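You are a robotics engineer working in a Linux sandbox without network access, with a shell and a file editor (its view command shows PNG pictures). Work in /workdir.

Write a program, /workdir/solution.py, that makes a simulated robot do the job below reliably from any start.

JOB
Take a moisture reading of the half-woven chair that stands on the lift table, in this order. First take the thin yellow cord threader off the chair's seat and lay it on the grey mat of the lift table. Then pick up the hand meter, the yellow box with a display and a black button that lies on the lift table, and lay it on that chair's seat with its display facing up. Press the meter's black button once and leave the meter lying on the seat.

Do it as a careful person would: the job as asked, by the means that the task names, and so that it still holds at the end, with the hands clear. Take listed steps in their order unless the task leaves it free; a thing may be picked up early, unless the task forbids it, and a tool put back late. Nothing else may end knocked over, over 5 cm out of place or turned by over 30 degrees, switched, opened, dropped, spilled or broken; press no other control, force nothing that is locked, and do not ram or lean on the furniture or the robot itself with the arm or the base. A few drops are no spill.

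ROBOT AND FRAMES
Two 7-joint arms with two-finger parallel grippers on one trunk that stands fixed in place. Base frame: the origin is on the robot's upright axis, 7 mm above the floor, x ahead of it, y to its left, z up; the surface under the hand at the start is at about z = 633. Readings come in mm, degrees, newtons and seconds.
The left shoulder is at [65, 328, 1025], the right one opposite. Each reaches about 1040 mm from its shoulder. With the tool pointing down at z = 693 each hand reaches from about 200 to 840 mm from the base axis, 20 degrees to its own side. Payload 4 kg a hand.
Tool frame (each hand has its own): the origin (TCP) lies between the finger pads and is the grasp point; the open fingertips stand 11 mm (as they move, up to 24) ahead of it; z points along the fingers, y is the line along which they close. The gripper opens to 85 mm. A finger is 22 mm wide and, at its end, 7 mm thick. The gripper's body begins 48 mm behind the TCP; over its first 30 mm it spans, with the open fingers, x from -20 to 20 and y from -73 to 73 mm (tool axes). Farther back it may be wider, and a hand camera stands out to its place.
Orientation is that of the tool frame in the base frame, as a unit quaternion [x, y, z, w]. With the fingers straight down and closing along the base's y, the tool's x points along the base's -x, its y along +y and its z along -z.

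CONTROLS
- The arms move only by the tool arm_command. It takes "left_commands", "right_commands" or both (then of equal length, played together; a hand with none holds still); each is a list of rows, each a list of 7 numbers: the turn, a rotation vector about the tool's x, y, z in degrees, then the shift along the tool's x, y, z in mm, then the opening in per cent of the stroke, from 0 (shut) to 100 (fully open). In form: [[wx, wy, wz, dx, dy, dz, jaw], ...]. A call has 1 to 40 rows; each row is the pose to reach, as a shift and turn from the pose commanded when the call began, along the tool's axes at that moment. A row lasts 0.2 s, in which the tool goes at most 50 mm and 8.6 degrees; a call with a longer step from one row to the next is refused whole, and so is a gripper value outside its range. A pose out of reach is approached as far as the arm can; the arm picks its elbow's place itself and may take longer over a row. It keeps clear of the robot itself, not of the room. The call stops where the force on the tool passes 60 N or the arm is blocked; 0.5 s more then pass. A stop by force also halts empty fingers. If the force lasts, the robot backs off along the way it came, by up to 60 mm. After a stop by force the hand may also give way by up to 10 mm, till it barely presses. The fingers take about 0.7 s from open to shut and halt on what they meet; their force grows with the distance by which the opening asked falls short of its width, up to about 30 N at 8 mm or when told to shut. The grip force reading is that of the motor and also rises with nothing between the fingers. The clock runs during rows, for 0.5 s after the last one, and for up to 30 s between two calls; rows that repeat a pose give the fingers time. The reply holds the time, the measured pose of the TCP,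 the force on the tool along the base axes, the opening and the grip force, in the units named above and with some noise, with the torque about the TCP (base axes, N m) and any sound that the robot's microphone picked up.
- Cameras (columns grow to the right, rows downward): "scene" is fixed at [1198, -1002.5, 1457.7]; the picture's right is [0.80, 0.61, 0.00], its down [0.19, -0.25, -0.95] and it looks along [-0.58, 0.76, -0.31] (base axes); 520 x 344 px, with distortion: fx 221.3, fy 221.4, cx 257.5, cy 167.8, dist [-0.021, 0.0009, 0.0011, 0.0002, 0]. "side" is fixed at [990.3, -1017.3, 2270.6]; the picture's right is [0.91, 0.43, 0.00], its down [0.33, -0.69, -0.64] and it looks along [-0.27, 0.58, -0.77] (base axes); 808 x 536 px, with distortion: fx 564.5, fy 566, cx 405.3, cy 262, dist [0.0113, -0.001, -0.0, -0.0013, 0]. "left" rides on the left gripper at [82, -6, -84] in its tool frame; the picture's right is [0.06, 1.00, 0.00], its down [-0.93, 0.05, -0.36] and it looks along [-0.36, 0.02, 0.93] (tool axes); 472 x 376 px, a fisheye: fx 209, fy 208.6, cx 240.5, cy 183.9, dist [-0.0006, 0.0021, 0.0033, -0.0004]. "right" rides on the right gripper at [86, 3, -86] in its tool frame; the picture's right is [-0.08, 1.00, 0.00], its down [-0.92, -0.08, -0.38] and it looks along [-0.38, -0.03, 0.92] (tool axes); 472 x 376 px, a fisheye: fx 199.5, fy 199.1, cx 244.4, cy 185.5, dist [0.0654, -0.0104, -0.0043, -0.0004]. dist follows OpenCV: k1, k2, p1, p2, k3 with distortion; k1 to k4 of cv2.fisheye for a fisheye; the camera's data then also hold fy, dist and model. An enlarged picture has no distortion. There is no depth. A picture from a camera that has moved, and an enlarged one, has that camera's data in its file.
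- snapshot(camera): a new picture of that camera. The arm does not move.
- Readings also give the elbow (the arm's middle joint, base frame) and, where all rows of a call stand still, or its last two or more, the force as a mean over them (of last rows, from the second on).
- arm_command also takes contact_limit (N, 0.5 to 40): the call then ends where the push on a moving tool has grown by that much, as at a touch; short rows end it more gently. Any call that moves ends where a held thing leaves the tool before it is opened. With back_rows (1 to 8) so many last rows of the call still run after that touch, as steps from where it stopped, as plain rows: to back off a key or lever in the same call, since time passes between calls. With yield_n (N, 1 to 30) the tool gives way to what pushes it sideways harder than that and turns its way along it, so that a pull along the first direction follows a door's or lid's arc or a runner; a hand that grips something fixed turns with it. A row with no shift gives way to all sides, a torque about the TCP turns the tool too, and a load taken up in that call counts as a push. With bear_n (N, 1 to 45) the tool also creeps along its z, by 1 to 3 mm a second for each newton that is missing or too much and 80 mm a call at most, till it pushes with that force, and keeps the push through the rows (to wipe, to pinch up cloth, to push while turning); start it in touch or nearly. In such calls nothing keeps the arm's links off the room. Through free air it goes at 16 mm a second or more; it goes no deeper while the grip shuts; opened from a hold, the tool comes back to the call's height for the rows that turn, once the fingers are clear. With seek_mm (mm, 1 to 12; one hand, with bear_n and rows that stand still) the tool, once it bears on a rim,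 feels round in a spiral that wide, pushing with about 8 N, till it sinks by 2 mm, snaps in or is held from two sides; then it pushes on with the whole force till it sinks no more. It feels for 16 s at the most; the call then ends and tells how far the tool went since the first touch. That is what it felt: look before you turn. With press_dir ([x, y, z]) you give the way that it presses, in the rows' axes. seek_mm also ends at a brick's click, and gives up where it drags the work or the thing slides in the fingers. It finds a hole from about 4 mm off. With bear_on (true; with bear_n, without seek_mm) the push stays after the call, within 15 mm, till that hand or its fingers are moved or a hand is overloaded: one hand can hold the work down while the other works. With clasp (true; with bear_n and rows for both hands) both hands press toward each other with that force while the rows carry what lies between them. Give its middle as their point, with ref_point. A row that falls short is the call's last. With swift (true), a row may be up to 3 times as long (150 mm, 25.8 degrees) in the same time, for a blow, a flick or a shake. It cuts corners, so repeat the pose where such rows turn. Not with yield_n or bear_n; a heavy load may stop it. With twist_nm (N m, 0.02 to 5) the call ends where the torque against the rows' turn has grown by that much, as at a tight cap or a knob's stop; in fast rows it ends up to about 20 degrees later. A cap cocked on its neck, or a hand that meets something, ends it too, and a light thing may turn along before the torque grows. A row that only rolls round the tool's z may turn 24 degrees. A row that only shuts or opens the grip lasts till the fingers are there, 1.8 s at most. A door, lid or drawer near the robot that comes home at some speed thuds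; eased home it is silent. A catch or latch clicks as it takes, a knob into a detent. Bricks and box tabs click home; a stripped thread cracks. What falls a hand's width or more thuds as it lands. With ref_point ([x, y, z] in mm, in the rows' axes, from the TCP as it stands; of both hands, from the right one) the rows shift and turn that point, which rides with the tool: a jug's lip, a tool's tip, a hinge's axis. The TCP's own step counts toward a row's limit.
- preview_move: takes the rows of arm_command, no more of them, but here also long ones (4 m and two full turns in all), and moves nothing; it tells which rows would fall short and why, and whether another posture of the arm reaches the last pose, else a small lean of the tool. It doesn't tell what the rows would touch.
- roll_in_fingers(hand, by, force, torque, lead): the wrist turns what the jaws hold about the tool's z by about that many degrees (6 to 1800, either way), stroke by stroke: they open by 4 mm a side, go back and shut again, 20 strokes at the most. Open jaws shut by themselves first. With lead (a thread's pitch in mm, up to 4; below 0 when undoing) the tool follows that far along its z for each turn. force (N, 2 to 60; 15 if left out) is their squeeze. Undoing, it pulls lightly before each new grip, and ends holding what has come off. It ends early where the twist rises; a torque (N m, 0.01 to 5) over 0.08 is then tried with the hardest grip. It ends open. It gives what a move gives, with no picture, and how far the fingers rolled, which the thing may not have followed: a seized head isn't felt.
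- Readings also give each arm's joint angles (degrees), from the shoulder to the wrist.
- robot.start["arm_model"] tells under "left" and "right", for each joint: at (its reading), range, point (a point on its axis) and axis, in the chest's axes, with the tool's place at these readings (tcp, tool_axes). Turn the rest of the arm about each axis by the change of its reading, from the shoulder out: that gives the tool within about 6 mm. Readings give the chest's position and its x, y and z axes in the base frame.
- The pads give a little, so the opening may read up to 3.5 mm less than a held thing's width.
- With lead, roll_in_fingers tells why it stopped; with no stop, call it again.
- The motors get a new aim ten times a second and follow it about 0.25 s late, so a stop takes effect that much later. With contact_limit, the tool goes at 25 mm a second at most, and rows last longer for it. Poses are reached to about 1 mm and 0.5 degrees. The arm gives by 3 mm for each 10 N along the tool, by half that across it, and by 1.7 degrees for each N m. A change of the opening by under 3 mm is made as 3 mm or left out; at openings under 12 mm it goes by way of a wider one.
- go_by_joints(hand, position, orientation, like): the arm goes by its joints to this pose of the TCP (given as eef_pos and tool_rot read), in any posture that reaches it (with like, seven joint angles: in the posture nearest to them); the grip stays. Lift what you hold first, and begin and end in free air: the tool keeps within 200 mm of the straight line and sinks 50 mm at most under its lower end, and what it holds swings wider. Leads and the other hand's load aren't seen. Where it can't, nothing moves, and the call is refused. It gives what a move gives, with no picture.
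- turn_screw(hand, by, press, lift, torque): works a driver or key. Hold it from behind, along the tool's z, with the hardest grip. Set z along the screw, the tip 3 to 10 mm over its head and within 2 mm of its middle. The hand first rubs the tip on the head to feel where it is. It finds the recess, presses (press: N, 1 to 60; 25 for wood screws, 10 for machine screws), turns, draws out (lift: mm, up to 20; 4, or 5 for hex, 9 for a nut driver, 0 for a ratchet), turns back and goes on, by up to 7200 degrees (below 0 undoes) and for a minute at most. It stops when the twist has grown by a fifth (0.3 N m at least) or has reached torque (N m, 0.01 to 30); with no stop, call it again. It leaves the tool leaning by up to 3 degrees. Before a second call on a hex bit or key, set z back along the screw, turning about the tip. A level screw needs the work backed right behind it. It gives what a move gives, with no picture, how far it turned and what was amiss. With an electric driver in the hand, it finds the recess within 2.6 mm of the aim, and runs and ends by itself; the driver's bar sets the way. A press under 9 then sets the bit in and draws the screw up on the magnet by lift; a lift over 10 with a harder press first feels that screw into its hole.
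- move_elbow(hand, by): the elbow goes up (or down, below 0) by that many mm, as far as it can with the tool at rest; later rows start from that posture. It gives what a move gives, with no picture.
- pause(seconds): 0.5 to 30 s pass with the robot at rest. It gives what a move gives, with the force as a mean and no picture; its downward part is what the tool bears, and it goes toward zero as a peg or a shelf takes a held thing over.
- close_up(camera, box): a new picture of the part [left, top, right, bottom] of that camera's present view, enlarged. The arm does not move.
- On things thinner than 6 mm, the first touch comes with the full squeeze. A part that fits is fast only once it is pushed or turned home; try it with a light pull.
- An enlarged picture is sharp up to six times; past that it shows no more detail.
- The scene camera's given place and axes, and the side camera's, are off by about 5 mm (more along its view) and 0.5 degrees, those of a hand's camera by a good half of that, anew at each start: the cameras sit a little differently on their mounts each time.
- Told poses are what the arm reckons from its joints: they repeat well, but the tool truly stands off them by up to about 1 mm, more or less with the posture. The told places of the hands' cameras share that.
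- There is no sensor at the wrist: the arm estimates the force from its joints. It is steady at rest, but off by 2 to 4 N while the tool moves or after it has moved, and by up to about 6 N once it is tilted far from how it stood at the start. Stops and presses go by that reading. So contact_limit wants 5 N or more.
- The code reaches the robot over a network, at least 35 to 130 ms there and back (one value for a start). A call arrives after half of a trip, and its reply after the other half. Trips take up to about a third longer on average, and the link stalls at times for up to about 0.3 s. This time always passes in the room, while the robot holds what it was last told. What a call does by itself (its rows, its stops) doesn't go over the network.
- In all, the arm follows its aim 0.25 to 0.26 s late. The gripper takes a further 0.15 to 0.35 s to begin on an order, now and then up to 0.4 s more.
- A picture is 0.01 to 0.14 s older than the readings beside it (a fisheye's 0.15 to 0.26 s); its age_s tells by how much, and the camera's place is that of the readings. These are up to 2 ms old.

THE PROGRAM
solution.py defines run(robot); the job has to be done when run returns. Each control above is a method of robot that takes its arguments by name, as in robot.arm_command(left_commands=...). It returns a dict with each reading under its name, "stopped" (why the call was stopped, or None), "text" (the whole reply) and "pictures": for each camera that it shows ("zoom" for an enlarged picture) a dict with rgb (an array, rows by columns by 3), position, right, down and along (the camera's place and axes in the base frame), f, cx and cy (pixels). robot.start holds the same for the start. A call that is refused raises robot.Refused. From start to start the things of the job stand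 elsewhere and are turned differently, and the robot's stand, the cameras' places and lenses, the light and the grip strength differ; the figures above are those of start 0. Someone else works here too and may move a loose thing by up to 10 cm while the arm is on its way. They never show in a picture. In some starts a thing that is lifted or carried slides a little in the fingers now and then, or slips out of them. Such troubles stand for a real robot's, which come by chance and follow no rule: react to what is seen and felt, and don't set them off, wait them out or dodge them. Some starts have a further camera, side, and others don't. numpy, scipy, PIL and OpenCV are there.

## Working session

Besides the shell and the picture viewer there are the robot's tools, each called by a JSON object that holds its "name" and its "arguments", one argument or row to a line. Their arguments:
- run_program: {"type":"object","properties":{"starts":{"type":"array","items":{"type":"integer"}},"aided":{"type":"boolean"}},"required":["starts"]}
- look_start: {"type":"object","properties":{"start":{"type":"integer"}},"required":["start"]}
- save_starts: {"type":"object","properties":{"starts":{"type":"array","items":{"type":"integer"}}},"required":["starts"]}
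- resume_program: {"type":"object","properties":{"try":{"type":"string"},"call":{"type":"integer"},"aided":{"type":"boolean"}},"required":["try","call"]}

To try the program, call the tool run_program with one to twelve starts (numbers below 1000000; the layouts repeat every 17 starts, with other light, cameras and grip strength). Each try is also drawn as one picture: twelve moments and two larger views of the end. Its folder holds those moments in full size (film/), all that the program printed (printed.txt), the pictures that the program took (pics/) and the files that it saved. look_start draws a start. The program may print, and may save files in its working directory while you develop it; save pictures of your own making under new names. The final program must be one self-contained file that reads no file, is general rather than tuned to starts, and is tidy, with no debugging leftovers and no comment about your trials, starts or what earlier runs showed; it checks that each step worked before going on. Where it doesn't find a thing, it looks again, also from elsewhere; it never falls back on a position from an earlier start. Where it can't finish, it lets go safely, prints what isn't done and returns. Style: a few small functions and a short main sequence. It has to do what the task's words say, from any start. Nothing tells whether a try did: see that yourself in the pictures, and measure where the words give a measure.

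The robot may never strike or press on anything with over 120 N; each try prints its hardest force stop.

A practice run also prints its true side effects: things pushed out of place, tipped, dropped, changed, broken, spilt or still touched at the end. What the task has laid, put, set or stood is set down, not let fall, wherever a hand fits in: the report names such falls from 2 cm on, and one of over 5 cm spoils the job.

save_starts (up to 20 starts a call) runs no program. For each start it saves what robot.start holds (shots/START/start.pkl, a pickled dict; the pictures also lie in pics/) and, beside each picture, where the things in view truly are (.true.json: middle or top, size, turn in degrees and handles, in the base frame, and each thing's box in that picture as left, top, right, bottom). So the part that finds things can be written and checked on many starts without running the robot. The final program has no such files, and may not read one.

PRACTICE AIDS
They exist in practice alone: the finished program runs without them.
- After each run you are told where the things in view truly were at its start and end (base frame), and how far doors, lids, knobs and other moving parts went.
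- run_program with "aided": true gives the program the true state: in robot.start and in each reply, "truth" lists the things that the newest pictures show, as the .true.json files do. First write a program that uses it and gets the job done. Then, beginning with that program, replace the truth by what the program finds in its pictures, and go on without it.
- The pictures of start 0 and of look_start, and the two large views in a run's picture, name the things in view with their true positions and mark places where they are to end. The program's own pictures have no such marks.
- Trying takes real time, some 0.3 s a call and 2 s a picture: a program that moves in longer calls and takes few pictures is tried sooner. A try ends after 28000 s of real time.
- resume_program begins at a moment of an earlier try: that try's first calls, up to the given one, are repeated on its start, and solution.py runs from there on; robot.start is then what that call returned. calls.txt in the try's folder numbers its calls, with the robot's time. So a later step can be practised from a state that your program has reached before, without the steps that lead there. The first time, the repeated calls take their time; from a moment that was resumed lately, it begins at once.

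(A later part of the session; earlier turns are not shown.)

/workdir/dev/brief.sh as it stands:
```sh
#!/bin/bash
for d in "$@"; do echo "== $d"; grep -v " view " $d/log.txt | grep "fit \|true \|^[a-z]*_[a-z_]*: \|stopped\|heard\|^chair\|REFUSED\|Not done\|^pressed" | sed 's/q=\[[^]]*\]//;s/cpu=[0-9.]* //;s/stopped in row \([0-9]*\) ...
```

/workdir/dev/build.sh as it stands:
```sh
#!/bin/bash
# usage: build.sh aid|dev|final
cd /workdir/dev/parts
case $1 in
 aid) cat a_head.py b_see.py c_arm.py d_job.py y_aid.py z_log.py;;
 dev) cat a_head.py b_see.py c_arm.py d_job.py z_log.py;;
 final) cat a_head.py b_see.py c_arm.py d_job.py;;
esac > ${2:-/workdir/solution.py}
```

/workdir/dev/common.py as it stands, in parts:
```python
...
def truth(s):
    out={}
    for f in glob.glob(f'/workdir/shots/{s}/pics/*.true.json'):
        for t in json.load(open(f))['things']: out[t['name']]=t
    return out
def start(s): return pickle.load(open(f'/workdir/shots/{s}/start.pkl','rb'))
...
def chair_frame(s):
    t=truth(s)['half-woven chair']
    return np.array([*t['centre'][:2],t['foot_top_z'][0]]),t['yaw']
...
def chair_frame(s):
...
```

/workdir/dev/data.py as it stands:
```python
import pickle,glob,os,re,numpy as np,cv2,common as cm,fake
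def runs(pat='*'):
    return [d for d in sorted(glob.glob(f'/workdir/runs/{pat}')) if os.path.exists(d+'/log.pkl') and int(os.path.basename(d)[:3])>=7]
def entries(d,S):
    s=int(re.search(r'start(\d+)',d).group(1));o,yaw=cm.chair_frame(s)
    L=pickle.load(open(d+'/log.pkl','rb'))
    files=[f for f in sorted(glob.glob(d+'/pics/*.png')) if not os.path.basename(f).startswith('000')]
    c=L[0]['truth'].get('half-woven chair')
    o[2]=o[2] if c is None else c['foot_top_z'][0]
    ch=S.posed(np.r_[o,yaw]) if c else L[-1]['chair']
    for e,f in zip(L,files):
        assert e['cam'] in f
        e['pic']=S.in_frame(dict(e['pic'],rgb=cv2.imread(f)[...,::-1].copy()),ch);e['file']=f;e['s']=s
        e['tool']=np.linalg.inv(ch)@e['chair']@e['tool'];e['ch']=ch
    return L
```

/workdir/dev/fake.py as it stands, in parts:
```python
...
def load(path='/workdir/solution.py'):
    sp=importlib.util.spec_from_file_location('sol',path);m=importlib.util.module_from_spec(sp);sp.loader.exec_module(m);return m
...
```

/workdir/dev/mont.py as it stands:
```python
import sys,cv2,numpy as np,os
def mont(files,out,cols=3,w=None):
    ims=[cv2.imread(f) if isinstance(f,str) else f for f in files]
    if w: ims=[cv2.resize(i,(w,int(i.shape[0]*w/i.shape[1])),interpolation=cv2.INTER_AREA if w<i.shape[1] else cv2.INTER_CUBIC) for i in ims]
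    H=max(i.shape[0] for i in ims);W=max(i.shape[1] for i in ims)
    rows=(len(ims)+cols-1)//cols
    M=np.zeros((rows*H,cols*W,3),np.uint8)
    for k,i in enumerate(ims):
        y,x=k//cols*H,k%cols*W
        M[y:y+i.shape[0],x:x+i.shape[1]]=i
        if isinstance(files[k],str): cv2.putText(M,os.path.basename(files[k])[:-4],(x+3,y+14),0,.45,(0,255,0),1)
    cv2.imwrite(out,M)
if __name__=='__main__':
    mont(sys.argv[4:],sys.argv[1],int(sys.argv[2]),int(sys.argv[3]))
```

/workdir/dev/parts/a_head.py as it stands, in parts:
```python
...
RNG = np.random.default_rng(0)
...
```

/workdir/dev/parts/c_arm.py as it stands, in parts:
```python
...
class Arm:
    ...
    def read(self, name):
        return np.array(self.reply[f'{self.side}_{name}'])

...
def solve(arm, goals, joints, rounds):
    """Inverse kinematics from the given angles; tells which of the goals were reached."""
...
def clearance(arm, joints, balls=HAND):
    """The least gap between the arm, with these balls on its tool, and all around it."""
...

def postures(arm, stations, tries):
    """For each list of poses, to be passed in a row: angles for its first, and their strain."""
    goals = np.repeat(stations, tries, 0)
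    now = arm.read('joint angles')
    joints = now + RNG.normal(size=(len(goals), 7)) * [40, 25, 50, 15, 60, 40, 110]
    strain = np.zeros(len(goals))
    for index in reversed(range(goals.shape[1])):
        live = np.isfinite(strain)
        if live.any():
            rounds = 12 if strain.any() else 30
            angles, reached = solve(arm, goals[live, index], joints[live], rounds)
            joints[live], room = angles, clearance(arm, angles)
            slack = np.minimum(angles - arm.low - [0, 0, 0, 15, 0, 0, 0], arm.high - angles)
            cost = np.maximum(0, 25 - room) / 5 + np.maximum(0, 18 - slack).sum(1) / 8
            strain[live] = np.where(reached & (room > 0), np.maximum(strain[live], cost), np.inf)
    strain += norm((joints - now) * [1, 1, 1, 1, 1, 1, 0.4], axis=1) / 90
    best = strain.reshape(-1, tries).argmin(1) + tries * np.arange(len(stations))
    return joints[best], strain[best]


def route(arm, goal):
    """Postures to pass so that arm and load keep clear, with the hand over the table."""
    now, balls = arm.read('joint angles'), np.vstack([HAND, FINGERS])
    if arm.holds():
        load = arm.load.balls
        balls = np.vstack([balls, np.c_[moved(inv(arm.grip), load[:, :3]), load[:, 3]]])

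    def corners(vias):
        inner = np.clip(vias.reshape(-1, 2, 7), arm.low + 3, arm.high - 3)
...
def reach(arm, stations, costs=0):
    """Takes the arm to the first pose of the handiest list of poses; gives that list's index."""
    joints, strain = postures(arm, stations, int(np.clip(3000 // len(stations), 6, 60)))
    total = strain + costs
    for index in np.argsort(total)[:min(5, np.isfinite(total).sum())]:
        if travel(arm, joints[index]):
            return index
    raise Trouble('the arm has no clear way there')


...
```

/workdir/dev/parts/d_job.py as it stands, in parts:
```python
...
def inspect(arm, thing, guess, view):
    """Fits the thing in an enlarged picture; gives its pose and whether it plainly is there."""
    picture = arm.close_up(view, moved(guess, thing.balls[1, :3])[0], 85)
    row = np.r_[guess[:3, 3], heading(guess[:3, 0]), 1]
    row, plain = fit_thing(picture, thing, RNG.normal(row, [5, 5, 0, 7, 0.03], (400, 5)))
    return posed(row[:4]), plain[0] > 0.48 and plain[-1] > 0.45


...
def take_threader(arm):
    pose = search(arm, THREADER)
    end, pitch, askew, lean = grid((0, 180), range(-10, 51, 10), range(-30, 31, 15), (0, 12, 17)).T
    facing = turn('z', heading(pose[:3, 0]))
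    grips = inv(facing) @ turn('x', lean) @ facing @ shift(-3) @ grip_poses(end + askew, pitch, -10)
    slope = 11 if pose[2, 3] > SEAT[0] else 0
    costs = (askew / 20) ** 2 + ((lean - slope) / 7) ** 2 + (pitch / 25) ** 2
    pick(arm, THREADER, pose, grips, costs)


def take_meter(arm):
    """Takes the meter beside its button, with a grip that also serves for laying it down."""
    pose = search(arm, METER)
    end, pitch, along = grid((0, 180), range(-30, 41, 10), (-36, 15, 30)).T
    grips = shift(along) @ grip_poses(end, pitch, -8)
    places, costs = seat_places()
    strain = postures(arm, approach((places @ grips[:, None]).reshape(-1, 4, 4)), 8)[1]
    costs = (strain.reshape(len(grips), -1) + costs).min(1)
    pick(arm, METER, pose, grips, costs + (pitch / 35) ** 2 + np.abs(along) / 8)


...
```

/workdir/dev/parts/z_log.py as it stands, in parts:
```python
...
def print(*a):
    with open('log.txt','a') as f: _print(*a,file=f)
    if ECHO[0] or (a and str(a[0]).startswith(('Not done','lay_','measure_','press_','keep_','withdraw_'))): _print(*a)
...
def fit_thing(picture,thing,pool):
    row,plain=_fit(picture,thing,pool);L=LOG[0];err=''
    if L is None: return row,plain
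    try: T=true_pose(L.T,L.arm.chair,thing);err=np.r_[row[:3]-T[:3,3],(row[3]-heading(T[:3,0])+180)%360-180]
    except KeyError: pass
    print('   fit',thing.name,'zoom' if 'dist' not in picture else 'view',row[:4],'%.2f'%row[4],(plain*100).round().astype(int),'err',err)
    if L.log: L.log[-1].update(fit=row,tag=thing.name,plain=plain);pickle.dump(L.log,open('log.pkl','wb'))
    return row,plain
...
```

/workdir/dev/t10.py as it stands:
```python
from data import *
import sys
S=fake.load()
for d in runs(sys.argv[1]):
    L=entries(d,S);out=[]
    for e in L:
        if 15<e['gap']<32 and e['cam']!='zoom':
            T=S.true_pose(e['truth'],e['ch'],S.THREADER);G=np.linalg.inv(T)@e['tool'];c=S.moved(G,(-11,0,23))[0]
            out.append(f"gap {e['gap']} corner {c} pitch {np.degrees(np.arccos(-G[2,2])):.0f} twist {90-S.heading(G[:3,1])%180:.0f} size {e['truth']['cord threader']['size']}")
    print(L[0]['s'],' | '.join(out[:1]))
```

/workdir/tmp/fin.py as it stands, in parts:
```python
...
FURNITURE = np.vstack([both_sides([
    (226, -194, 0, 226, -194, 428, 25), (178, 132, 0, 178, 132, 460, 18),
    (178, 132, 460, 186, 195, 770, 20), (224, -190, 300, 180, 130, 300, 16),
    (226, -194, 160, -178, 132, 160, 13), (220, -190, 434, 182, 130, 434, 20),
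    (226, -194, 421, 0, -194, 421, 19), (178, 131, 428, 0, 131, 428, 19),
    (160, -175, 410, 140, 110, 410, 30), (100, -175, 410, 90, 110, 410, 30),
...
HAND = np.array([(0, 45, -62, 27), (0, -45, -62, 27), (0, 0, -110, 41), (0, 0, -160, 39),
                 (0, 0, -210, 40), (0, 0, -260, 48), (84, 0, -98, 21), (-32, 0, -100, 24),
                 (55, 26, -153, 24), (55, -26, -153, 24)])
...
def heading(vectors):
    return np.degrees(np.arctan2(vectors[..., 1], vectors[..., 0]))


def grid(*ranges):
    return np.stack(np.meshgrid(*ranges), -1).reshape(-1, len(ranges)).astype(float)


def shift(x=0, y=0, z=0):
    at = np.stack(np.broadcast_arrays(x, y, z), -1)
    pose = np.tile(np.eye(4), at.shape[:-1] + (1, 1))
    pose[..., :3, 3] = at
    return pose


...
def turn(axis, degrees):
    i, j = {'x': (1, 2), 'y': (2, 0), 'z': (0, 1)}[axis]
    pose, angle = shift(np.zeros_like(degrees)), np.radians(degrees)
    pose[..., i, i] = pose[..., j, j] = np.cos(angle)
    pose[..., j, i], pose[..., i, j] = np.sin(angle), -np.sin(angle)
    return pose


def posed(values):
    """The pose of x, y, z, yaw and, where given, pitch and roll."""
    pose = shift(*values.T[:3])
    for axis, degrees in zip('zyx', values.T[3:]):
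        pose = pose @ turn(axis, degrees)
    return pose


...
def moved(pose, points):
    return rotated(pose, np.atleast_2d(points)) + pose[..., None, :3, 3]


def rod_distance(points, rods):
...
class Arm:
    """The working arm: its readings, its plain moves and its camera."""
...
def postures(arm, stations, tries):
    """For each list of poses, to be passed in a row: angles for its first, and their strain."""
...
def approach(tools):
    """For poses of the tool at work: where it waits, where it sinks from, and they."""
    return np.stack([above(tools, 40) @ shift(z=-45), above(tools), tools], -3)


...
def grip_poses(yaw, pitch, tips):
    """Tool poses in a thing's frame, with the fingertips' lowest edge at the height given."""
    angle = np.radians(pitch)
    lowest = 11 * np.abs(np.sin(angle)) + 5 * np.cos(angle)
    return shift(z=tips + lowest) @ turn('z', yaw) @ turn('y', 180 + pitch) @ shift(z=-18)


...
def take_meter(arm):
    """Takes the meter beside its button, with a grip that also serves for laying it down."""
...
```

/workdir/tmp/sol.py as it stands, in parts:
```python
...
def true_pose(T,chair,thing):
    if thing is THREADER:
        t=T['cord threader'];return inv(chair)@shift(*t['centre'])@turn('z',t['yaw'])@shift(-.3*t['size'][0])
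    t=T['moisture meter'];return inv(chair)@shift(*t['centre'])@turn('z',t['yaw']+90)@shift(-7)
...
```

```bash
cd /workdir/dev && W=140 ./brief.sh ../runs/012_start15 ../runs/012_start34; for s in 6 3 7 26; do W=120 ./brief.sh ../runs/012_start$s | grep -v "^ fit"; done; python3 t10.py '012*'
```

```text
== ../runs/012_start15
12 t=25.6 arm_c p=[104.2 -7.5 472.1] z=[-15. 9. -98.] gap=0.0 F=[ 0.9 -0.7 0.1] touch
 fit thr [ 11.4 134. 446. -169.5] 0.93 [-1 84] err [110.8 14.5 -1.7 179.7]
 fit thr [374.4 45.9 6. 12.4] 0.91 [61 18] err [ 473.8 -73.6 -441.7 1.6]
 fit thr [-89.8 120. 446. 9.9] 1.00 [71 81] err [ 9.6 0.5 -1.7 -0.9]
 fit thr [-95. 120.2 446. 10.3] 0.94 [73 75] err [ 4.4 0.7 -1.7 -0.6]
 fit thr [-96.7 120.1 446. 10.1] 0.90 [78 74] err [ 2.8 0.6 -1.7 -0.7]
30 t=45.6 arm_c p=[-87. 111.5 468.5] z=[-61. 43. -66.] gap=50.4 F=[1.5 1.2 0. ] touch
34 t=50.9 arm_c p=[-87.6 112. 467.8] z=[-61. 44. -66.] gap=32.9 F=[2.3 0.5 0.3] touch
 fit thr [-64.1 100.4 506.6 -11.1] 0.90 [83 48] err [ 1. 0. -1.1 -0.9]
49 t=73.5 arm_c p=[252.2 -54.7 30.5] z=[-23. -64. -74.] gap=23.9 F=[ 0.4 0.4 -1. ] touch
 fit thr [248.3 -63.3 6. 76.2] 0.96 [85 77] err [-0.1 2.1 -0.7 -0.6]
 fit meter [376.3 67.3 13. 176.1] 0.97 [60 13 35] err [ 20.2 3.7 0.3 -179.7]
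 fit meter [358.7 69.2 13. -3.5] 0.97 [77 73 70] err [2.6 5.7 0.3 0.7]
 fit meter [360.9 62.9 13. -4.3] 0.99 [80 44 75] err [ 4.8 -0.7 0.3 -0.2]
 fit meter [359.3 63.5 13. -4.5] 0.96 [73 53 75] err [ 3.2 -0. 0.3 -0.3]
78 t=105.6 arm_c p=[377.8 62.5 57.2] z=[-18. 1. -98.] gap=39.1 F=[ 0.2 0.8 -1.4] stopped in row 3 (right hand): the held thing left the tool
lay_meter_on_seat: the meter has not stayed in the fingers
 fit meter [359.3 64.8 13. -8.7] 0.99 [80 48 76] err [ 4.6 -0.6 0.3 -0.5]
 fit meter [358. 64.8 13. -8.8] 0.99 [80 55 73] err [ 3.2 -0.6 0.3 -0.6]
 fit meter [356.2 64.7 13. -9. ] 0.97 [73 61 72] err [ 1.5 -0.7 0.3 -0.8]
 fit meter [374.8 63. 94.5 -7.6] 0.95 [66 57 69] err [1.6 0.2 0.8 0.6]
106 t=142.6 arm_c p=[132.1 -11.4 475.1] z=[-35. 1. -94.] gap=50.0 F=[ 0.5 1.4 -1.1] touch
 fit meter [112. -11.8 451.6 -1.5] 0.99 [80 56 74] err [ 3. 0.1 -0.1 -0.3]
 fit meter [112.2 -11.8 453. -1.4] 0.98 [81 53 75] err [ 3.2 -0. 1.3 -0.2]
 fit meter [111.9 -12.8 453. -1.7] 0.98 [81 48 76] err [ 3. -1. 1.3 -0.5]
121 t=159.3 arm_c p=[ 99.6 -12.3 496.3] z=[-34. 9. -94.] gap=0.0 F=[-0.2 -0.9 14.5] heard: click
 fit meter [112.1 -12.8 453. -1.7] 0.98 [80 51 76] err [ 3.1 -1. 1.3 -0.5]
chair [ 673.5 -303.8 632.3] -135.8 ([677.0, -303.0], 632.0, -136.0)
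== ../runs/012_start34
8 t=24.0 arm_c p=[108.8 -9.3 459.7] z=[-29. 17. -94.] gap=0.0 F=[ 2.4 -0.8 2. ] touch
 fit thr [-105.7 125.2 446. 10.2] 1.03 [76 79] err [-12. 6. -3. -1.3]
lay_threader_on_mat: the arm has no clear way there
 fit thr [ -4.2 143.7 446. -169.5] 0.91 [-2 85] err [ 89.5 24.5 -3. 179. ]
 fit thr [-100.4 122.9 446. 10.3] 0.97 [77 76] err [-6.7 3.7 -3. -1.3]
 fit thr [-93.3 116.2 446. 11.2] 0.91 [82 70] err [ 0.4 -3. -3. -0.3]
 fit thr [-91.4 116.9 446. 11.2] 0.94 [82 67] err [ 2.3 -2.3 -3. -0.3]
27 t=43.5 arm_c p=[-82.3 107.3 466.6] z=[-73. 42. -54.] gap=49.6 F=[ 2. -1.5 1.2] touch
31 t=49.2 arm_c p=[-81.4 107.7 465.8] z=[-73. 42. -54.] gap=33.2 F=[ 2.4 -0.9 0.3] touch
 fit thr [-70.8 101.5 499.3 -7.7] 0.91 [86 52] err [-0.3 -2.3 -0.7 -1.2]
46 t=78.3 arm_c p=[247. -50.8 31.4] z=[-31. -73. -61.] gap=24.4 F=[ 3.3 -1.7 -0.2] touch
 fit thr [245.4 -66.4 6. 77.8] 0.94 [85 72] err [ 1.8 -0.8 -2. 0.3]
 fit meter [239.6 -57.6 13. -13.2] 0.93 [13 22 30] err [-118.2 -198.1 -0. -29.7]
 fit meter [357.8 138. 13. 16. ] 1.00 [73 72 71] err [-0.1 -2.4 -0. -0.5]
 fit meter [357.1 138.6 13. 16.1] 1.07 [78 54 71] err [-0.7 -1.9 -0. -0.5]
 fit meter [358.7 139. 13. 15.5] 1.08 [72 49 73] err [ 0.8 -1.5 -0. -1. ]
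 fit meter [371.7 140.6 94.7 15.5] 1.07 [62 61 69] err [-1.2 -2.4 2.7 -0. ]
79 t=119.2 arm_c p=[133. -8.3 474.9] z=[-36. -0. -93.] gap=50.0 F=[3.9 0.2 1.9] touch
 fit meter [109.9 -10.2 451.6 -0.1] 1.07 [80 52 72] err [-1.1 -2.4 -0.4 -0.7]
 fit meter [110.3 -10.2 453. -0.3] 1.06 [79 49 74] err [-0.8 -2.4 1. -0.8]
 fit meter [111.9 -10.8 453. -0. ] 1.04 [79 49 73] err [ 0.9 -2.9 1. -0.5]
94 t=136.8 arm_c p=[ 99.9 -10.4 496.3] z=[-33. 9. -94.] gap=0.0 F=[ 2.6 -1.7 12. ] heard: click
 fit meter [112.1 -10.7 453. -0.1] 1.04 [80 47 74] err [ 1. -2.9 1. -0.6]
chair [ 708.6 -141.3 633. ] -130.5 ([709.0, -145.0], 633.0, -130.0)
== ../runs/012_start6
17 t=38.5 arm_c p=[104.9 -7.4 471.1] z=[-15. 9. -98.] gap=0.0 F=[0.8 1. 0.6] touch
34 t=58.4 arm_c p=[-88.1 108.7 468.1] z=[-61. 43. -66.] gap=49.5 F=[-1.7 0.7 4. ] touch
38 t=63.7 arm_c p=[-87.3 108.9 467.7] z=[-62. 43. -66.] gap=30.0 F=[-1.7 0.8 0.8] touch
53 t=86.9 arm_c p=[251.1 -59.8 26.4] z=[-13. -70. -70.] gap=22.1 F=[ 0.7 -0.9 -0.7] touch
88 t=132.5 arm_c p=[128.2 -8.5 468.5] z=[-18. 1. -98.] gap=50.2 F=[-0.6 -0.8 0.2] touch
103 t=148.1 arm_c p=[ 95.9 -11.1 496.5] z=[-34. 0. -94.] gap=0.0 F=[-2.9 0.2 13.7] heard: click
chair [ 670.2 -255.5 635.9] -138.1 ([670.0, -257.0], 635.0, -138.0)
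== ../runs/012_start3
10 t=23.6 arm_c p=[112.6 -12.3 469.2] z=[-48. 13. -87.] gap=0.0 F=[ 0.4 -0.4 1.9] touch
22 t=36.6 arm_c p=[-87.4 109.3 466.8] z=[-73. 43. -53.] gap=49.9 F=[ 0. -0.2 2.5] touch
26 t=42.3 arm_c p=[-87.6 109. 466. ] z=[-73. 43. -54.] gap=32.5 F=[-0.1 0.3 1.9] touch
41 t=73.1 arm_c p=[253.4 -53.1 27.8] z=[-20. -79. -58.] gap=24.4 F=[-0.4 2. 2. ] touch
76 t=121.8 arm_c p=[131.2 -10.4 472.4] z=[-34. 0. -94.] gap=49.9 F=[0. 0.7 2.7] touch
92 t=140.5 arm_c p=[101.3 -11. 496.4] z=[-50. 12. -86.] gap=0.0 F=[-1.2 1.4 21.4] heard: click
chair [800.9 547.8 649.3] -172.8 ([797.0, 548.0], 649.0, -173.0)
== ../runs/012_start7
12 t=26.1 arm_c p=[103.7 -7.5 469.8] z=[-15. 10. -98.] gap=0.0 F=[0. 0.4 0.1] touch
26 t=41.7 arm_c p=[-96.5 107.5 468.6] z=[-62. 41. -67.] gap=49.6 F=[ 2.9 1.5 -0.8] touch
30 t=47.4 arm_c p=[-96.9 107.8 467.8] z=[-61. 41. -68.] gap=32.0 F=[ 0.6 -0.7 -2.3] touch
45 t=71.1 arm_c p=[244.9 -50.7 28.7] z=[-14. -69. -71.] gap=23.6 F=[-0.9 -0.1 -1.2] touch
78 t=117.2 arm_c p=[101.6 -10. 469.4] z=[-34. 0. -94.] gap=50.0 F=[ 0. 0.6 -0.7] touch
93 t=133.7 arm_c p=[118.4 -12.4 496.3] z=[-35. 0. -94.] gap=0.0 F=[-0.3 -2.4 13.6] heard: click
chair [ 641.3 -241.7 632.1] -138.5 ([642.0, -244.0], 632.0, -137.0)
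== ../runs/012_start26
10 t=22.3 arm_c p=[107.7 -10.5 466. ] z=[-35. -0. -94.] gap=0.0 F=[-0.7 -0.8 1.8] touch
24 t=37.7 arm_c p=[-87.4 107.7 468.9] z=[-61. 42. -67.] gap=49.7 F=[-1.1 -1.1 3. ] touch
28 t=43.1 arm_c p=[-87.8 106.9 468. ] z=[-62. 43. -66.] gap=31.8 F=[-1.1 0.6 1.9] touch
43 t=69.7 arm_c p=[250.6 -65.2 29.8] z=[-17. -68. -71.] gap=24.5 F=[-0.1 -0.7 1.3] touch
76 t=111.9 arm_c p=[100.9 -10.7 469.2] z=[-35. -0. -94.] gap=50.0 F=[-0.7 0.1 -0.3] touch
91 t=128.4 arm_c p=[116.2 -12.7 496.3] z=[-33. 10. -94.] gap=0.0 F=[-2.3 -1.8 13.8] heard: click
chair [ 676.6 -202.9 642.3] -131.4 ([677.0, -200.0], 642.0, -131.0)
15 gap 25.3 corner [ 3.7  1.  -1.9] pitch 48 twist 11 size [105.0, 22.0, 14.0]
26 gap 24.8 corner [ 4.2  2.6 -1.8] pitch 48 twist 5 size [105.0, 22.0, 14.0]
3 gap 24.9 corner [-0.   0.9 -1.5] pitch 58 twist 5 size [109.0, 23.0, 14.0]
34 gap 24.8 corner [ 3.1  0.6 -0.3] pitch 57 twist 14 size [97.0, 21.0, 16.0]Traceback (most recent call last):
  File "/workdir/dev/t10.py", line 5, in <module>
    L=entries(d,S);out=[]
  File "/workdir/dev/data.py", line 12, in entries
    assert e['cam'] in f
           ^^^^^^^^^^^^^
AssertionError
```

View /workdir/runs/012_start15/film.png

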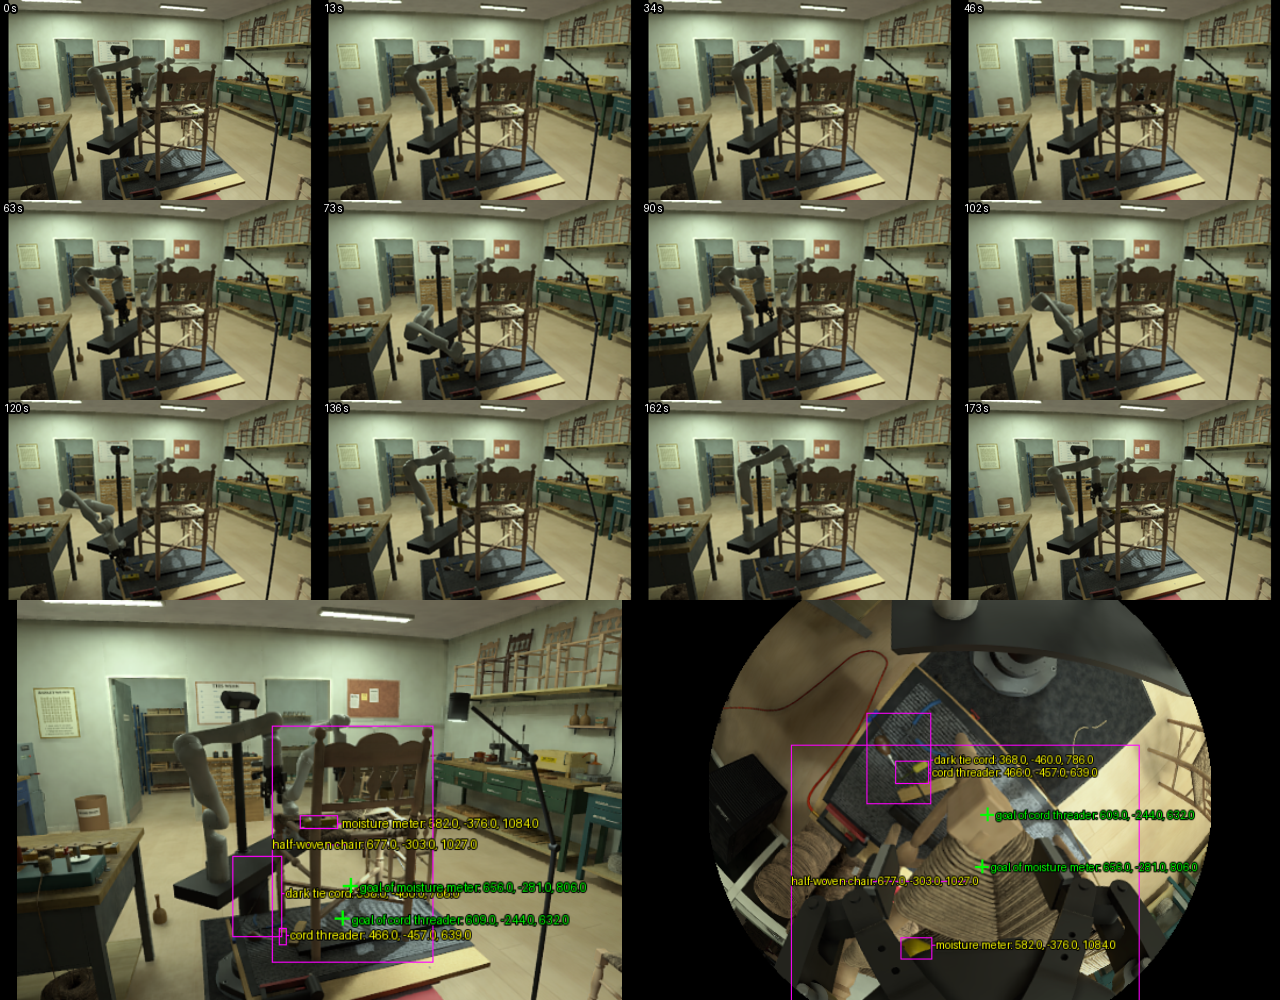

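```bash
cd /workdir/dev && ./build.sh final /workdir/tmp/fin.py && cat > t15.py <<'E'
import fake,numpy as np,common as cm,sys
from numpy.linalg import inv
np.set_printoptions(suppress=True,precision=1,linewidth=200)
S=fake.load('/workdir/tmp/fin.py')
class R: pass
for s in range(17):
    o,yaw=cm.chair_frame(s);t=cm.truth(s)['cord threader'];ch=S.posed(np.r_[o,yaw])
    T=inv(ch)@S.shift(*t['centre'])@S.turn('z',t['yaw'])@S.shift(-.3*t['size'][0])
    print(s,o,yaw,'robot in chair',inv(ch)[:2,3],'thr',T[:3,3],round(S.heading(T[:3,0])))
for s,side in ((34,'right'),(3,'left'),(15,'right')):
  r=R();r.start=cm.start(s);o,yaw=cm.chair_frame(s)
  for d in ((0,0,0),(30,0,0),(60,0,0),(90,0,0),(0,50,0),(0,-50,0),(0,0,6),(0,0,-6),(-60,0,0)):
    arm=S.Arm(r,side,S.posed(np.r_[o+[d[0],d[1],0],yaw+d[2]]))
    out=[]
    for pose in (S.posed(np.array([-96,117,446,11.])),S.posed(np.array([-106,125,446,10.]))):
        G=S.grid((0,), range(20, 71, 10), range(-45, 1, 15), (12, 17)) if 0 else S.grid((0,180), range(20, 71, 10), range(-45, 1, 15), (12, 17))
        end, pitch, askew, lean = G.T
        facing = S.turn('z', S.heading(pose[:3, 0]))
        grips = inv(facing) @ S.turn('x', lean) @ facing @ S.shift(-3) @ S.grip_poses(end + askew, pitch, -10)
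        q,st=S.postures(arm,S.approach(pose@grips),14)
        old=(pitch<=50)&(askew>=-30)
        out.append(f"old n={np.isfinite(st[old]).sum()} min={st[old].min():.1f} all n={np.isfinite(st).sum()} min={st.min():.1f} {G[st.argmin()].astype(int)}")
    print(s,d,' | '.join(out))
E
time python3 t15.py
```

```text
0 [ 709.4 -144.9  632.8] -130.11516934194714 robot in chair [ 346.2 -635.9] thr [-95.1 117.  449.2] 11
1 [ 715.  -293.   643.8] -139.121357802378 robot in chair [ 348.8 -689.5] thr [-97.  116.9 448.2] 11
2 [ 685.9 -279.2  631.8] -133.80821299167397 robot in chair [ 273.3 -688.3] thr [-98.2 116.9 448.2] 12
3 [797.1 547.9 648.8] -172.76620911181695 robot in chair [859.8 443.1] thr [-98.9 116.6 448.2] 12
4 [ 692.8 -142.2  643.8] -132.9550043187198 robot in chair [ 368. -604.] thr [-96.7 116.8 448.2] 11
5 [ 693.1 -272.8  633.8] -138.96578109525802 robot in chair [ 343.7 -660.8] thr [-94.6 116.2 448.2] 11
6 [ 670.4 -256.9  635.5] -138.2721069263913 robot in chair [ 329.3 -637.9] thr [-96.5 117.5 448.5] 11
7 [ 642.  -244.   631.8] -136.75573939590438 robot in chair [ 300.4 -617.6] thr [-99.1 116.4 448.2] 12
8 [ 672.9 -115.   635.2] -131.00290524979522 robot in chair [ 354.7 -583.3] thr [-97.8 117.7 448.8] 11
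9 [ 676.9 -200.1  642.2] -131.37072100352498 robot in chair [ 297.3 -640.2] thr [-97.6 116.3 447.8] 11
10 [ 637.  -279.8  642.8] -137.9156586469326 robot in chair [ 285.2 -634.6] thr [-96.  116.4 448.2] 11
11 [ 723.6 -235.3  633.5] -136.44376299883382 robot in chair [ 362.2 -669.2] thr [-95.9 116.2 449.5] 11
12 [ 660.9 -119.2  639.5] -127.19679779063209 robot in chair [ 304.6 -598.5] thr [-94.2 116.3 448.5] 11
13 [ 706.1 -149.1  641.5] -125.81376099265617 robot in chair [ 292.3 -659.9] thr [-94.3 116.4 448.5] 12
14 [832.5 421.7 647.8] -178.4638263094738 robot in chair [843.5 399.2] thr [-95.4 116.8 449.2] 11
15 [ 677.  -302.7  631.8] -136.32180683687903 robot in chair [ 280.5 -686.5] thr [-97.2 117.  448.2] 11
16 [ 682.9 -214.1  633.8] -131.9056177840514 robot in chair [ 296.8 -651.3] thr [-96.2 117.5 449.2] 11
34 (0, 0, 0) old n=3 min=5.0 all n=13 min=2.8 [  0  40 -45  17] | old n=0 min=inf all n=7 min=4.1 [  0  50 -45  12]
34 (30, 0, 0) old n=3 min=5.4 all n=12 min=2.9 [  0  40 -45  17] | old n=0 min=inf all n=7 min=4.1 [  0  50 -45  12]
34 (60, 0, 0) old n=3 min=5.8 all n=11 min=3.1 [  0  40 -45  17] | old n=0 min=inf all n=6 min=4.1 [  0  50 -45  12]
34 (90, 0, 0) old n=2 min=5.9 all n=8 min=3.3 [  0  50 -45  12] | old n=0 min=inf all n=6 min=4.2 [  0  50 -45  12]
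34 (0, 50, 0) old n=3 min=5.9 all n=12 min=2.8 [  0  40 -45  17] | old n=0 min=inf all n=7 min=4.0 [  0  50 -45  12]
34 (0, -50, 0) old n=3 min=5.0 all n=13 min=2.6 [  0  50 -45  12] | old n=0 min=inf all n=8 min=3.5 [  0  50 -45  12]
34 (0, 0, 6) old n=3 min=5.1 all n=13 min=2.9 [  0  50 -45  12] | old n=0 min=inf all n=7 min=4.1 [  0  50 -45  12]
34 (0, 0, -6) old n=3 min=5.1 all n=12 min=2.8 [  0  40 -45  17] | old n=0 min=inf all n=7 min=4.0 [  0  50 -45  12]
34 (-60, 0, 0) old n=3 min=5.0 all n=15 min=2.6 [  0  50 -45  12] | old n=0 min=inf all n=8 min=3.6 [  0  50 -45  12]
3 (0, 0, 0) old n=2 min=5.0 all n=8 min=4.2 [  0  50 -45  12] | old n=0 min=inf all n=3 min=5.2 [  0  60 -30  17]
3 (30, 0, 0) old n=2 min=6.0 all n=6 min=4.5 [  0  60 -30  12] | old n=0 min=inf all n=3 min=5.2 [  0  60 -30  17]
3 (60, 0, 0) old n=0 min=inf all n=2 min=4.6 [  0  60 -30  12] | old n=0 min=inf all n=2 min=5.5 [  0  60 -30  17]
3 (90, 0, 0) old n=0 min=inf all n=2 min=6.7 [  0  60 -30  17] | old n=0 min=inf all n=0 min=inf [  0  20 -45  12]
3 (0, 50, 0) old n=2 min=5.2 all n=6 min=4.5 [  0  60 -45  12] | old n=0 min=inf all n=3 min=5.2 [  0  60 -30  17]
3 (0, -50, 0) old n=3 min=4.9 all n=9 min=2.4 [  0  50 -45  12] | old n=0 min=inf all n=5 min=4.5 [  0  50 -45  17]
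3 (0, 0, 6) old n=2 min=5.0 all n=8 min=3.1 [  0  50 -45  12] | old n=0 min=inf all n=5 min=5.2 [  0  50 -45  17]
3 (0, 0, -6) old n=2 min=4.9 all n=6 min=4.4 [  0  60 -45  12] | old n=0 min=inf all n=3 min=5.1 [  0  60 -30  17]
3 (-60, 0, 0) old n=3 min=4.8 all n=11 min=2.3 [  0  50 -45  12] | old n=0 min=inf all n=5 min=3.2 [  0  50 -45  12]
15 (0, 0, 0) old n=3 min=4.9 all n=14 min=2.2 [  0  40 -45  17] | old n=0 min=inf all n=8 min=3.5 [  0  50 -45  12]
15 (30, 0, 0) old n=3 min=5.0 all n=13 min=2.2 [  0  40 -45  17] | old n=0 min=inf all n=8 min=3.5 [  0  50 -45  12]
15 (60, 0, 0) old n=3 min=4.9 all n=13 min=2.3 [  0  40 -45  17] | old n=0 min=inf all n=8 min=3.5 [  0  50 -45  12]
15 (90, 0, 0) old n=3 min=5.0 all n=11 min=2.3 [  0  40 -45  17] | old n=0 min=inf all n=8 min=3.5 [  0  50 -45  12]
15 (0, 50, 0) old n=3 min=5.0 all n=14 min=2.2 [  0  40 -45  17] | old n=0 min=inf all n=8 min=3.5 [  0  50 -45  12]
15 (0, -50, 0) old n=3 min=4.9 all n=14 min=2.2 [  0  40 -45  17] | old n=0 min=inf all n=8 min=3.4 [  0  50 -45  12]
15 (0, 0, 6) old n=3 min=4.9 all n=15 min=2.2 [  0  40 -45  17] | old n=0 min=inf all n=8 min=3.4 [  0  50 -45  12]
15 (0, 0, -6) old n=3 min=5.0 all n=15 min=2.2 [  0  40 -45  17] | old n=0 min=inf all n=8 min=3.5 [  0  50 -45  12]
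15 (-60, 0, 0) old n=3 min=5.0 all n=15 min=2.2 [  0  40 -45  17] | old n=0 min=inf all n=8 min=3.5 [  0  50 -45  12]
real	0m6.788s
user	0m12.392s
sys	0m0.220s
```

```bash
cd /workdir/dev && cat > t16.py <<'E'
import fake,numpy as np
from numpy.linalg import inv
np.set_printoptions(suppress=True,precision=0,linewidth=200)
S=fake.load('/workdir/tmp/fin.py')
pose=S.posed(np.array([-96,117,446,11.]))
for askew in (-22,-30,-37,-45):
  for pitch in (30,40,50,60):
    out=[]
    for lean in (12,17):
        facing = S.turn('z', 11.)
        g = inv(facing) @ S.turn('x', float(lean)) @ facing @ S.shift(-3) @ S.grip_poses(float(askew), float(pitch), -10)
        P=S.moved(S.approach(pose@g),S.HAND[:,:3])
        D=np.stack([S.rod_distance(P,r[None]) for r in S.FURNITURE],-1)-S.HAND[:,3,None]
        k=np.unravel_index(D.argmin(),D.shape)
        out.append(f"{D.min((1,2))} ball {k[1]} rod z={S.FURNITURE[k[2]][2]:.0f}")
    print(askew,pitch,' | '.join(out))
E
python3 t16.py; cd ../runs; python3 ../dev/mont.py /workdir/tmp/m.png 3 400 $(ls 012_start15/pics/*zoom.png | sed -n 5,6p) $(ls 012_start15/pics/*zoom.png | sed -n 8p) $(ls 012_start34/pics/*zoom.png | sed -n 5,6p) $(ls 012_start34/pics/*zoom.png | sed -n 8p)
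```

```text
-22 30 [ 11. -15.  -4.] ball 0 rod z=547 | [21. -8. -0.] ball 0 rod z=547
-22 40 [ 15. -12.   3.] ball 0 rod z=547 | [23. -7.  6.] ball 0 rod z=547
-22 50 [10. -8. 11.] ball 0 rod z=547 | [17. -4. 12.] ball 0 rod z=547
-22 60 [ 1. -2.  9.] ball 0 rod z=547 | [7. 0. 3.] ball 0 rod z=547
-30 30 [21. -7.  2.] ball 0 rod z=547 | [31. -1.  7.] ball 0 rod z=547
-30 40 [26. -3. 10.] ball 0 rod z=547 | [33.  2. 14.] ball 0 rod z=547
-30 50 [21.  2. 18.] ball 0 rod z=547 | [28.  6. 16.] ball 0 rod z=547
-30 60 [17.  8.  9.] ball 0 rod z=547 | [22. 11.  3.] ball 1 rod z=410
-37 30 [30. -1.  9.] ball 0 rod z=547 | [40.  6. 14.] ball 0 rod z=547
-37 40 [35.  5. 17.] ball 0 rod z=547 | [41. 10. 21.] ball 0 rod z=547
-37 50 [32. 11. 22.] ball 0 rod z=547 | [39. 15. 16.] ball 0 rod z=547
-37 60 [30. 17.  8.] ball 7 rod z=410 | [36. 21.  3.] ball 7 rod z=410
-45 30 [41.  8. 16.] ball 0 rod z=547 | [50. 14. 22.] ball 0 rod z=547
-45 40 [45. 14. 26.] ball 0 rod z=547 | [51. 20. 20.] ball 0 rod z=547
-45 50 [46. 21. 18.] ball 1 rod z=410 | [52. 26. 11.] ball 1 rod z=410
-45 60 [46. 28.  8.] ball 7 rod z=410 | [50. 28.  2.] ball 7 rod z=410
```

View /workdir/tmp/m.png

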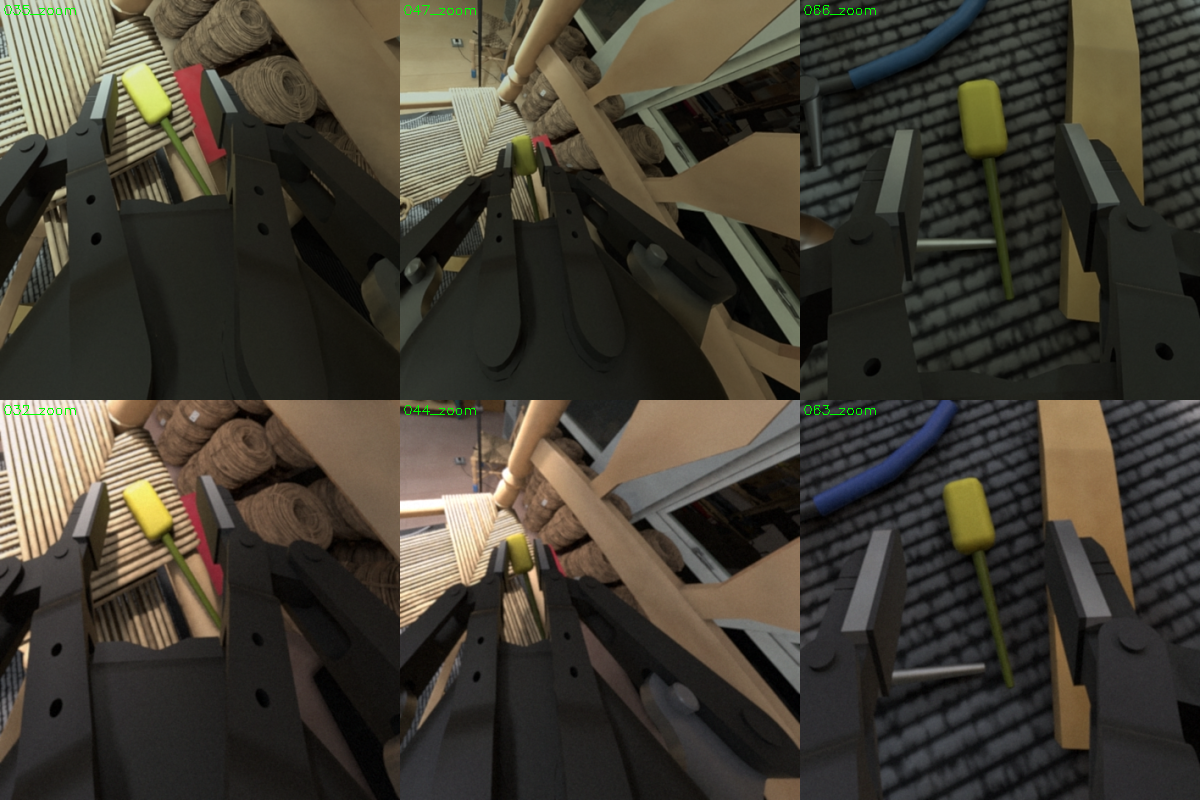

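```bash
cd /workdir/dev/parts && python3 - <<'E'
def sub(path, old, new, count=1):
    s=open(path).read()
    assert old in s, (path, old)
    open(path,'w').write(s.replace(old,new,count))
s=open('c_arm.py').read()
a=s.index('def postures'); b=s.index('def route')
s=s[:a]+'''def postures(arm, stations):
    """For each list of poses, to be passed in a row: angles for its first, and their strain."""
    fits = (rod_distance(moved(stations, HAND[:, :3]), FURNITURE) > HAND[:, 3]).all((1, 2))
    tries = np.clip(3000 // (1 + fits.sum()), 7, 60)
    goals, strain = np.repeat(stations, tries, 0), np.repeat(np.where(fits, 0, np.inf), tries)
    now = arm.read('joint angles')
    joints = now + RNG.normal(size=(len(goals), 7)) * [40, 25, 50, 15, 60, 40, 110]
    for goal, rounds in zip(np.swapaxes(goals, 0, 1)[::-1], (30, 12, 12)):
        live = np.isfinite(strain)
        if live.any():
            angles, reached = solve(arm, goal[live], joints[live], rounds)
            joints[live], room = angles, clearance(arm, angles)
            slack = np.minimum(angles - arm.low - [0, 0, 0, 15, 0, 0, 0], arm.high - angles)
            cost = np.maximum(0, 25 - room) / 5 + np.maximum(0, 18 - slack).sum(1) / 8
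            strain[live] = np.where(reached & (room > 0), np.maximum(strain[live], cost), np.inf)
    strain += norm((joints - now) * [1, 1, 1, 1, 1, 1, 0.4], axis=1) / 90
    best = strain.reshape(-1, tries).argmin(1) + tries * np.arange(len(stations))
    return joints[best], strain[best]


'''+s[b:]
open('c_arm.py','w').write(s)
sub('c_arm.py',"postures(arm, stations, int(np.clip(3000 // len(stations), 6, 60)))","postures(arm, stations)")
sub('d_job.py',".reshape(-1, 4, 4)), 8)[1]",".reshape(-1, 4, 4)))[1]")
sub('d_job.py',"""    end, pitch, askew, lean = grid((0, 180), range(-10, 51, 10), range(-30, 31, 15), (0, 12, 17)).T
""","""    end, pitch, askew, lean = grid((0, 180), range(-10, 61, 10),
                                   (-45, -36, -30, -15, 0, 15, 30, 36, 45), (0, 12, 17)).T
""")
sub('d_job.py',"""    row = np.r_[guess[:3, 3], heading(guess[:3, 0]), 1]
    row, plain = fit_thing(picture, thing, RNG.normal(row, [5, 5, 0, 7, 0.03], (400, 5)))
""","""    other_way_round = guess @ shift(2 * thing.patches[-1, 0]) @ turn('z', 180)
    rows = [np.r_[pose[:3, 3], heading(pose[:3, 0]), 1] for pose in (guess, other_way_round)]
    row, plain = fit_thing(picture, thing, RNG.normal(rows * 400, [5, 5, 0, 7, 0.03]))
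""")
E
cd /workdir/runs; for d in 008_start4 008_start7; do grep -a -B7 -A3 "true meter" $d/log.txt | sed 's/q=\[[^]]*\]//;s/cpu=[0-9.]* //;s/  */ /g' | cut -c1-130 | head -14; echo; done; grep -a -c "true meter" 00[789]*/log.txt | tr '\n' ' '
```

```text
008_start1/log.txt:0 008_start14/log.txt:0 008_start2/log.txt:0 008_start3/log.txt:0 008_start4/log.txt:0 008_start5/log.txt:0 008_start6/log.txt:0 008_start7/log.txt:0 009_start14/log.txt:0 009_start7/log.txt:0 
```

```bash
cd /workdir/dev && ./build.sh dev /workdir/tmp/sol.py && cat > t17.py <<'E'
from data import *
import sys
S=fake.load('/workdir/tmp/sol.py')
for d in runs(sys.argv[1]):
    L=pickle.load(open(d+'/log.pkl','rb'));last={}
    for e in L:
        for th in (S.METER,S.THREADER):
            try:T=S.true_pose(e['truth'],L[-1]['chair'],th)
            except KeyError: continue
            o=last.get(th.name)
            if o is not None and abs(T[2,3]-o[0][2,3])<5 and np.linalg.norm(T[:2,3]-o[0][:2,3])>15:
                print(d[-12:],th.name,'n',o[1]['n'],e['n'],o[0][:3,3],round(S.heading(o[0][:3,0])),'->',T[:3,3],round(S.heading(T[:3,0])),'tool',o[1]['tool'][:3,3],e['tool'][:3,3])
            last[th.name]=(T,e)
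print(len(runs(sys.argv[1])))
E
python3 t17.py '*'
```

```text
s/008_start7 meter n 49 55 [351.9 108.6  19.6] -82 -> [260.  121.   19.6] -84 tool [350.4 120.1 121.6] [350.6 120.7 121.3]
29
```

```bash
cd /workdir/dev && ./build.sh final /workdir/tmp/fin.py && cat > t18.py <<'E'
import fake,numpy as np,common as cm,sys,time
from numpy.linalg import inv
np.set_printoptions(suppress=True,precision=1,linewidth=200)
S=fake.load('/workdir/tmp/fin.py')
class R: pass
for s,side in ((7,'right'),(1,'right'),(15,'right'),(3,'left')):
  r=R();r.start=cm.start(s);o,yaw=cm.chair_frame(s)
  arm=S.Arm(r,side,S.posed(np.r_[o,yaw]))
  got={}
  S.search=lambda a,t:None
  S.pick=lambda a,t,p,g,c:got.update(g=g,c=c)
  t=time.process_time();S.take_meter(arm);print(s,'usable grips',np.isfinite(got['c']).sum(),len(got['c']),round(time.process_time()-t,1))
  for xy in ((260,121),(245,135),(260,60),(290,200),(380,200),(400,150),(330,0)):
    out=[]
    for a in range(0,360,45):
        q,st=S.postures(arm,S.approach(S.posed(np.r_[xy,13,a])@got['g']))
        tot=st+got['c'];out.append(f"{np.isfinite(tot).sum():2d}/{st[tot.argmin()]:.1f}")
    print('  ',xy,' '.join(out))
E
time python3 t18.py; python3 t15.py | tail -27 | awk 'NR%4==1' | cut -c1-150
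```

```text
7 usable grips 48 48 0.7
   (260, 121) 18/1.1 22/0.8 10/1.6 20/1.1 17/1.2 20/0.8  6/2.0 22/1.4
   (245, 135) 15/1.1 18/0.8  9/2.7 16/1.3 14/1.5 18/0.9  6/2.0 17/0.9
   (260, 60) 24/1.1 22/0.8  3/3.0 16/1.2 22/1.1 21/0.8  4/5.2 16/1.0
   (290, 200) 31/1.0 28/0.8 41/0.9 41/1.3 29/1.0 28/0.8 43/0.9 41/1.3
   (380, 200) 37/1.0 41/0.8 41/1.0 44/1.2 39/1.0 40/0.8 43/0.9 42/1.3
   (400, 150) 37/1.0 43/0.8 45/0.8 45/1.3 35/1.0 41/0.8 45/0.8 46/1.3
   (330, 0) 24/2.5 31/0.9 30/0.7 17/1.9 23/1.1 29/0.9 27/0.7 18/1.2
1 usable grips 42 48 0.6
   (260, 121) 16/1.0 19/0.8  6/5.4 19/1.9 16/1.1 18/0.8  4/4.2 19/1.3
   (245, 135) 14/1.0 17/0.9  3/6.4 15/1.7 13/1.4 16/1.0  2/3.8 17/1.4
   (260, 60) 20/1.0 20/0.8  3/3.1 18/1.5 20/1.0 19/0.8  4/5.2 18/1.3
   (290, 200) 25/1.0 16/1.4 29/2.0 28/1.2 23/1.0 18/1.0 27/2.7 26/1.2
   (380, 200) 31/0.9 28/1.0 29/1.4 29/1.2 33/1.0 30/0.9 31/1.4 31/1.2
   (400, 150) 31/0.9 36/0.8 35/1.0 33/1.2 29/0.9 34/0.8 37/0.9 37/1.2
   (330, 0) 23/2.9 25/0.8 25/0.7 13/2.4 23/1.5 23/0.8 23/0.7 13/1.4
15 usable grips 48 48 0.5
   (260, 121) 18/1.0 22/0.8  6/3.2 21/1.0 17/1.1 20/0.8  4/2.4 22/1.3
   (245, 135) 15/1.0 18/0.9  5/5.0 16/1.2 14/1.4 17/1.0  2/3.8 17/1.4
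   (260, 60) 22/1.0 22/0.8  3/3.1 20/1.5 22/1.0 21/0.8  4/5.2 20/1.3
   (290, 200) 31/1.0 21/1.2 35/1.1 34/1.2 29/1.0 23/0.9 35/0.9 36/1.2
   (380, 200) 37/0.9 34/1.0 35/1.0 35/1.2 39/1.0 36/0.9 37/0.9 37/1.2
   (400, 150) 37/0.9 41/0.9 41/1.2 42/1.2 35/0.9 40/0.8 43/0.9 43/1.2
   (330, 0) 29/2.3 31/0.8 30/0.7 19/1.2 29/1.5 29/0.8 27/0.8 19/2.4
3 usable grips 28 48 0.5
   (260, 121) 10/1.2 13/1.6 10/2.6 15/1.8 11/1.9 15/1.3  5/1.8 13/1.2
   (245, 135) 10/1.1 13/1.7 10/1.9 12/1.5 10/1.5 14/1.5  6/1.2 13/1.3
   (260, 60) 11/1.5 13/1.3  3/3.4 14/1.2 14/1.7 15/1.2  4/4.3 12/1.2
   (290, 200) 11/1.9 13/1.7 28/1.5 25/1.2 11/2.6 15/1.6 28/2.3 27/1.3
   (380, 200)  4/0.9 19/2.2 27/1.1 23/0.9  8/4.4 19/3.3 28/1.1 21/1.9
   (400, 150)  4/0.8 23/0.8 28/1.0 20/0.9  2/4.5 21/0.8 28/1.0 21/0.9
   (330, 0)  6/3.8 11/2.1 15/1.2  6/2.0 10/1.9 14/2.3 15/1.1  2/1.8
0 [ 709.4 -144.9  632.8] -130.11516934194714 robot in chair [ 346.2 -635.9] thr [-95.1 117.  449.2] 11
4 [ 692.8 -142.2  643.8] -132.9550043187198 robot in chair [ 368. -604.] thr [-96.7 116.8 448.2] 11
8 [ 672.9 -115.   635.2] -131.00290524979522 robot in chair [ 354.7 -583.3] thr [-97.8 117.7 448.8] 11
12 [ 660.9 -119.2  639.5] -127.19679779063209 robot in chair [ 304.6 -598.5] thr [-94.2 116.3 448.5] 11
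16 [ 682.9 -214.1  633.8] -131.9056177840514 robot in chair [ 296.8 -651.3] thr [-96.2 117.5 449.2] 11
real	0m49.620s
user	1m27.497s
sys	0m1.076s
Traceback (most recent call last):
  File "/workdir/dev/t15.py", line 20, in <module>
    q,st=S.postures(arm,S.approach(pose@grips),14)
         ~~~~~~~~~~^^^^^^^^^^^^^^^^^^^^^^^^^^^^^^^
TypeError: postures() takes 2 positional arguments but 3 were given
```

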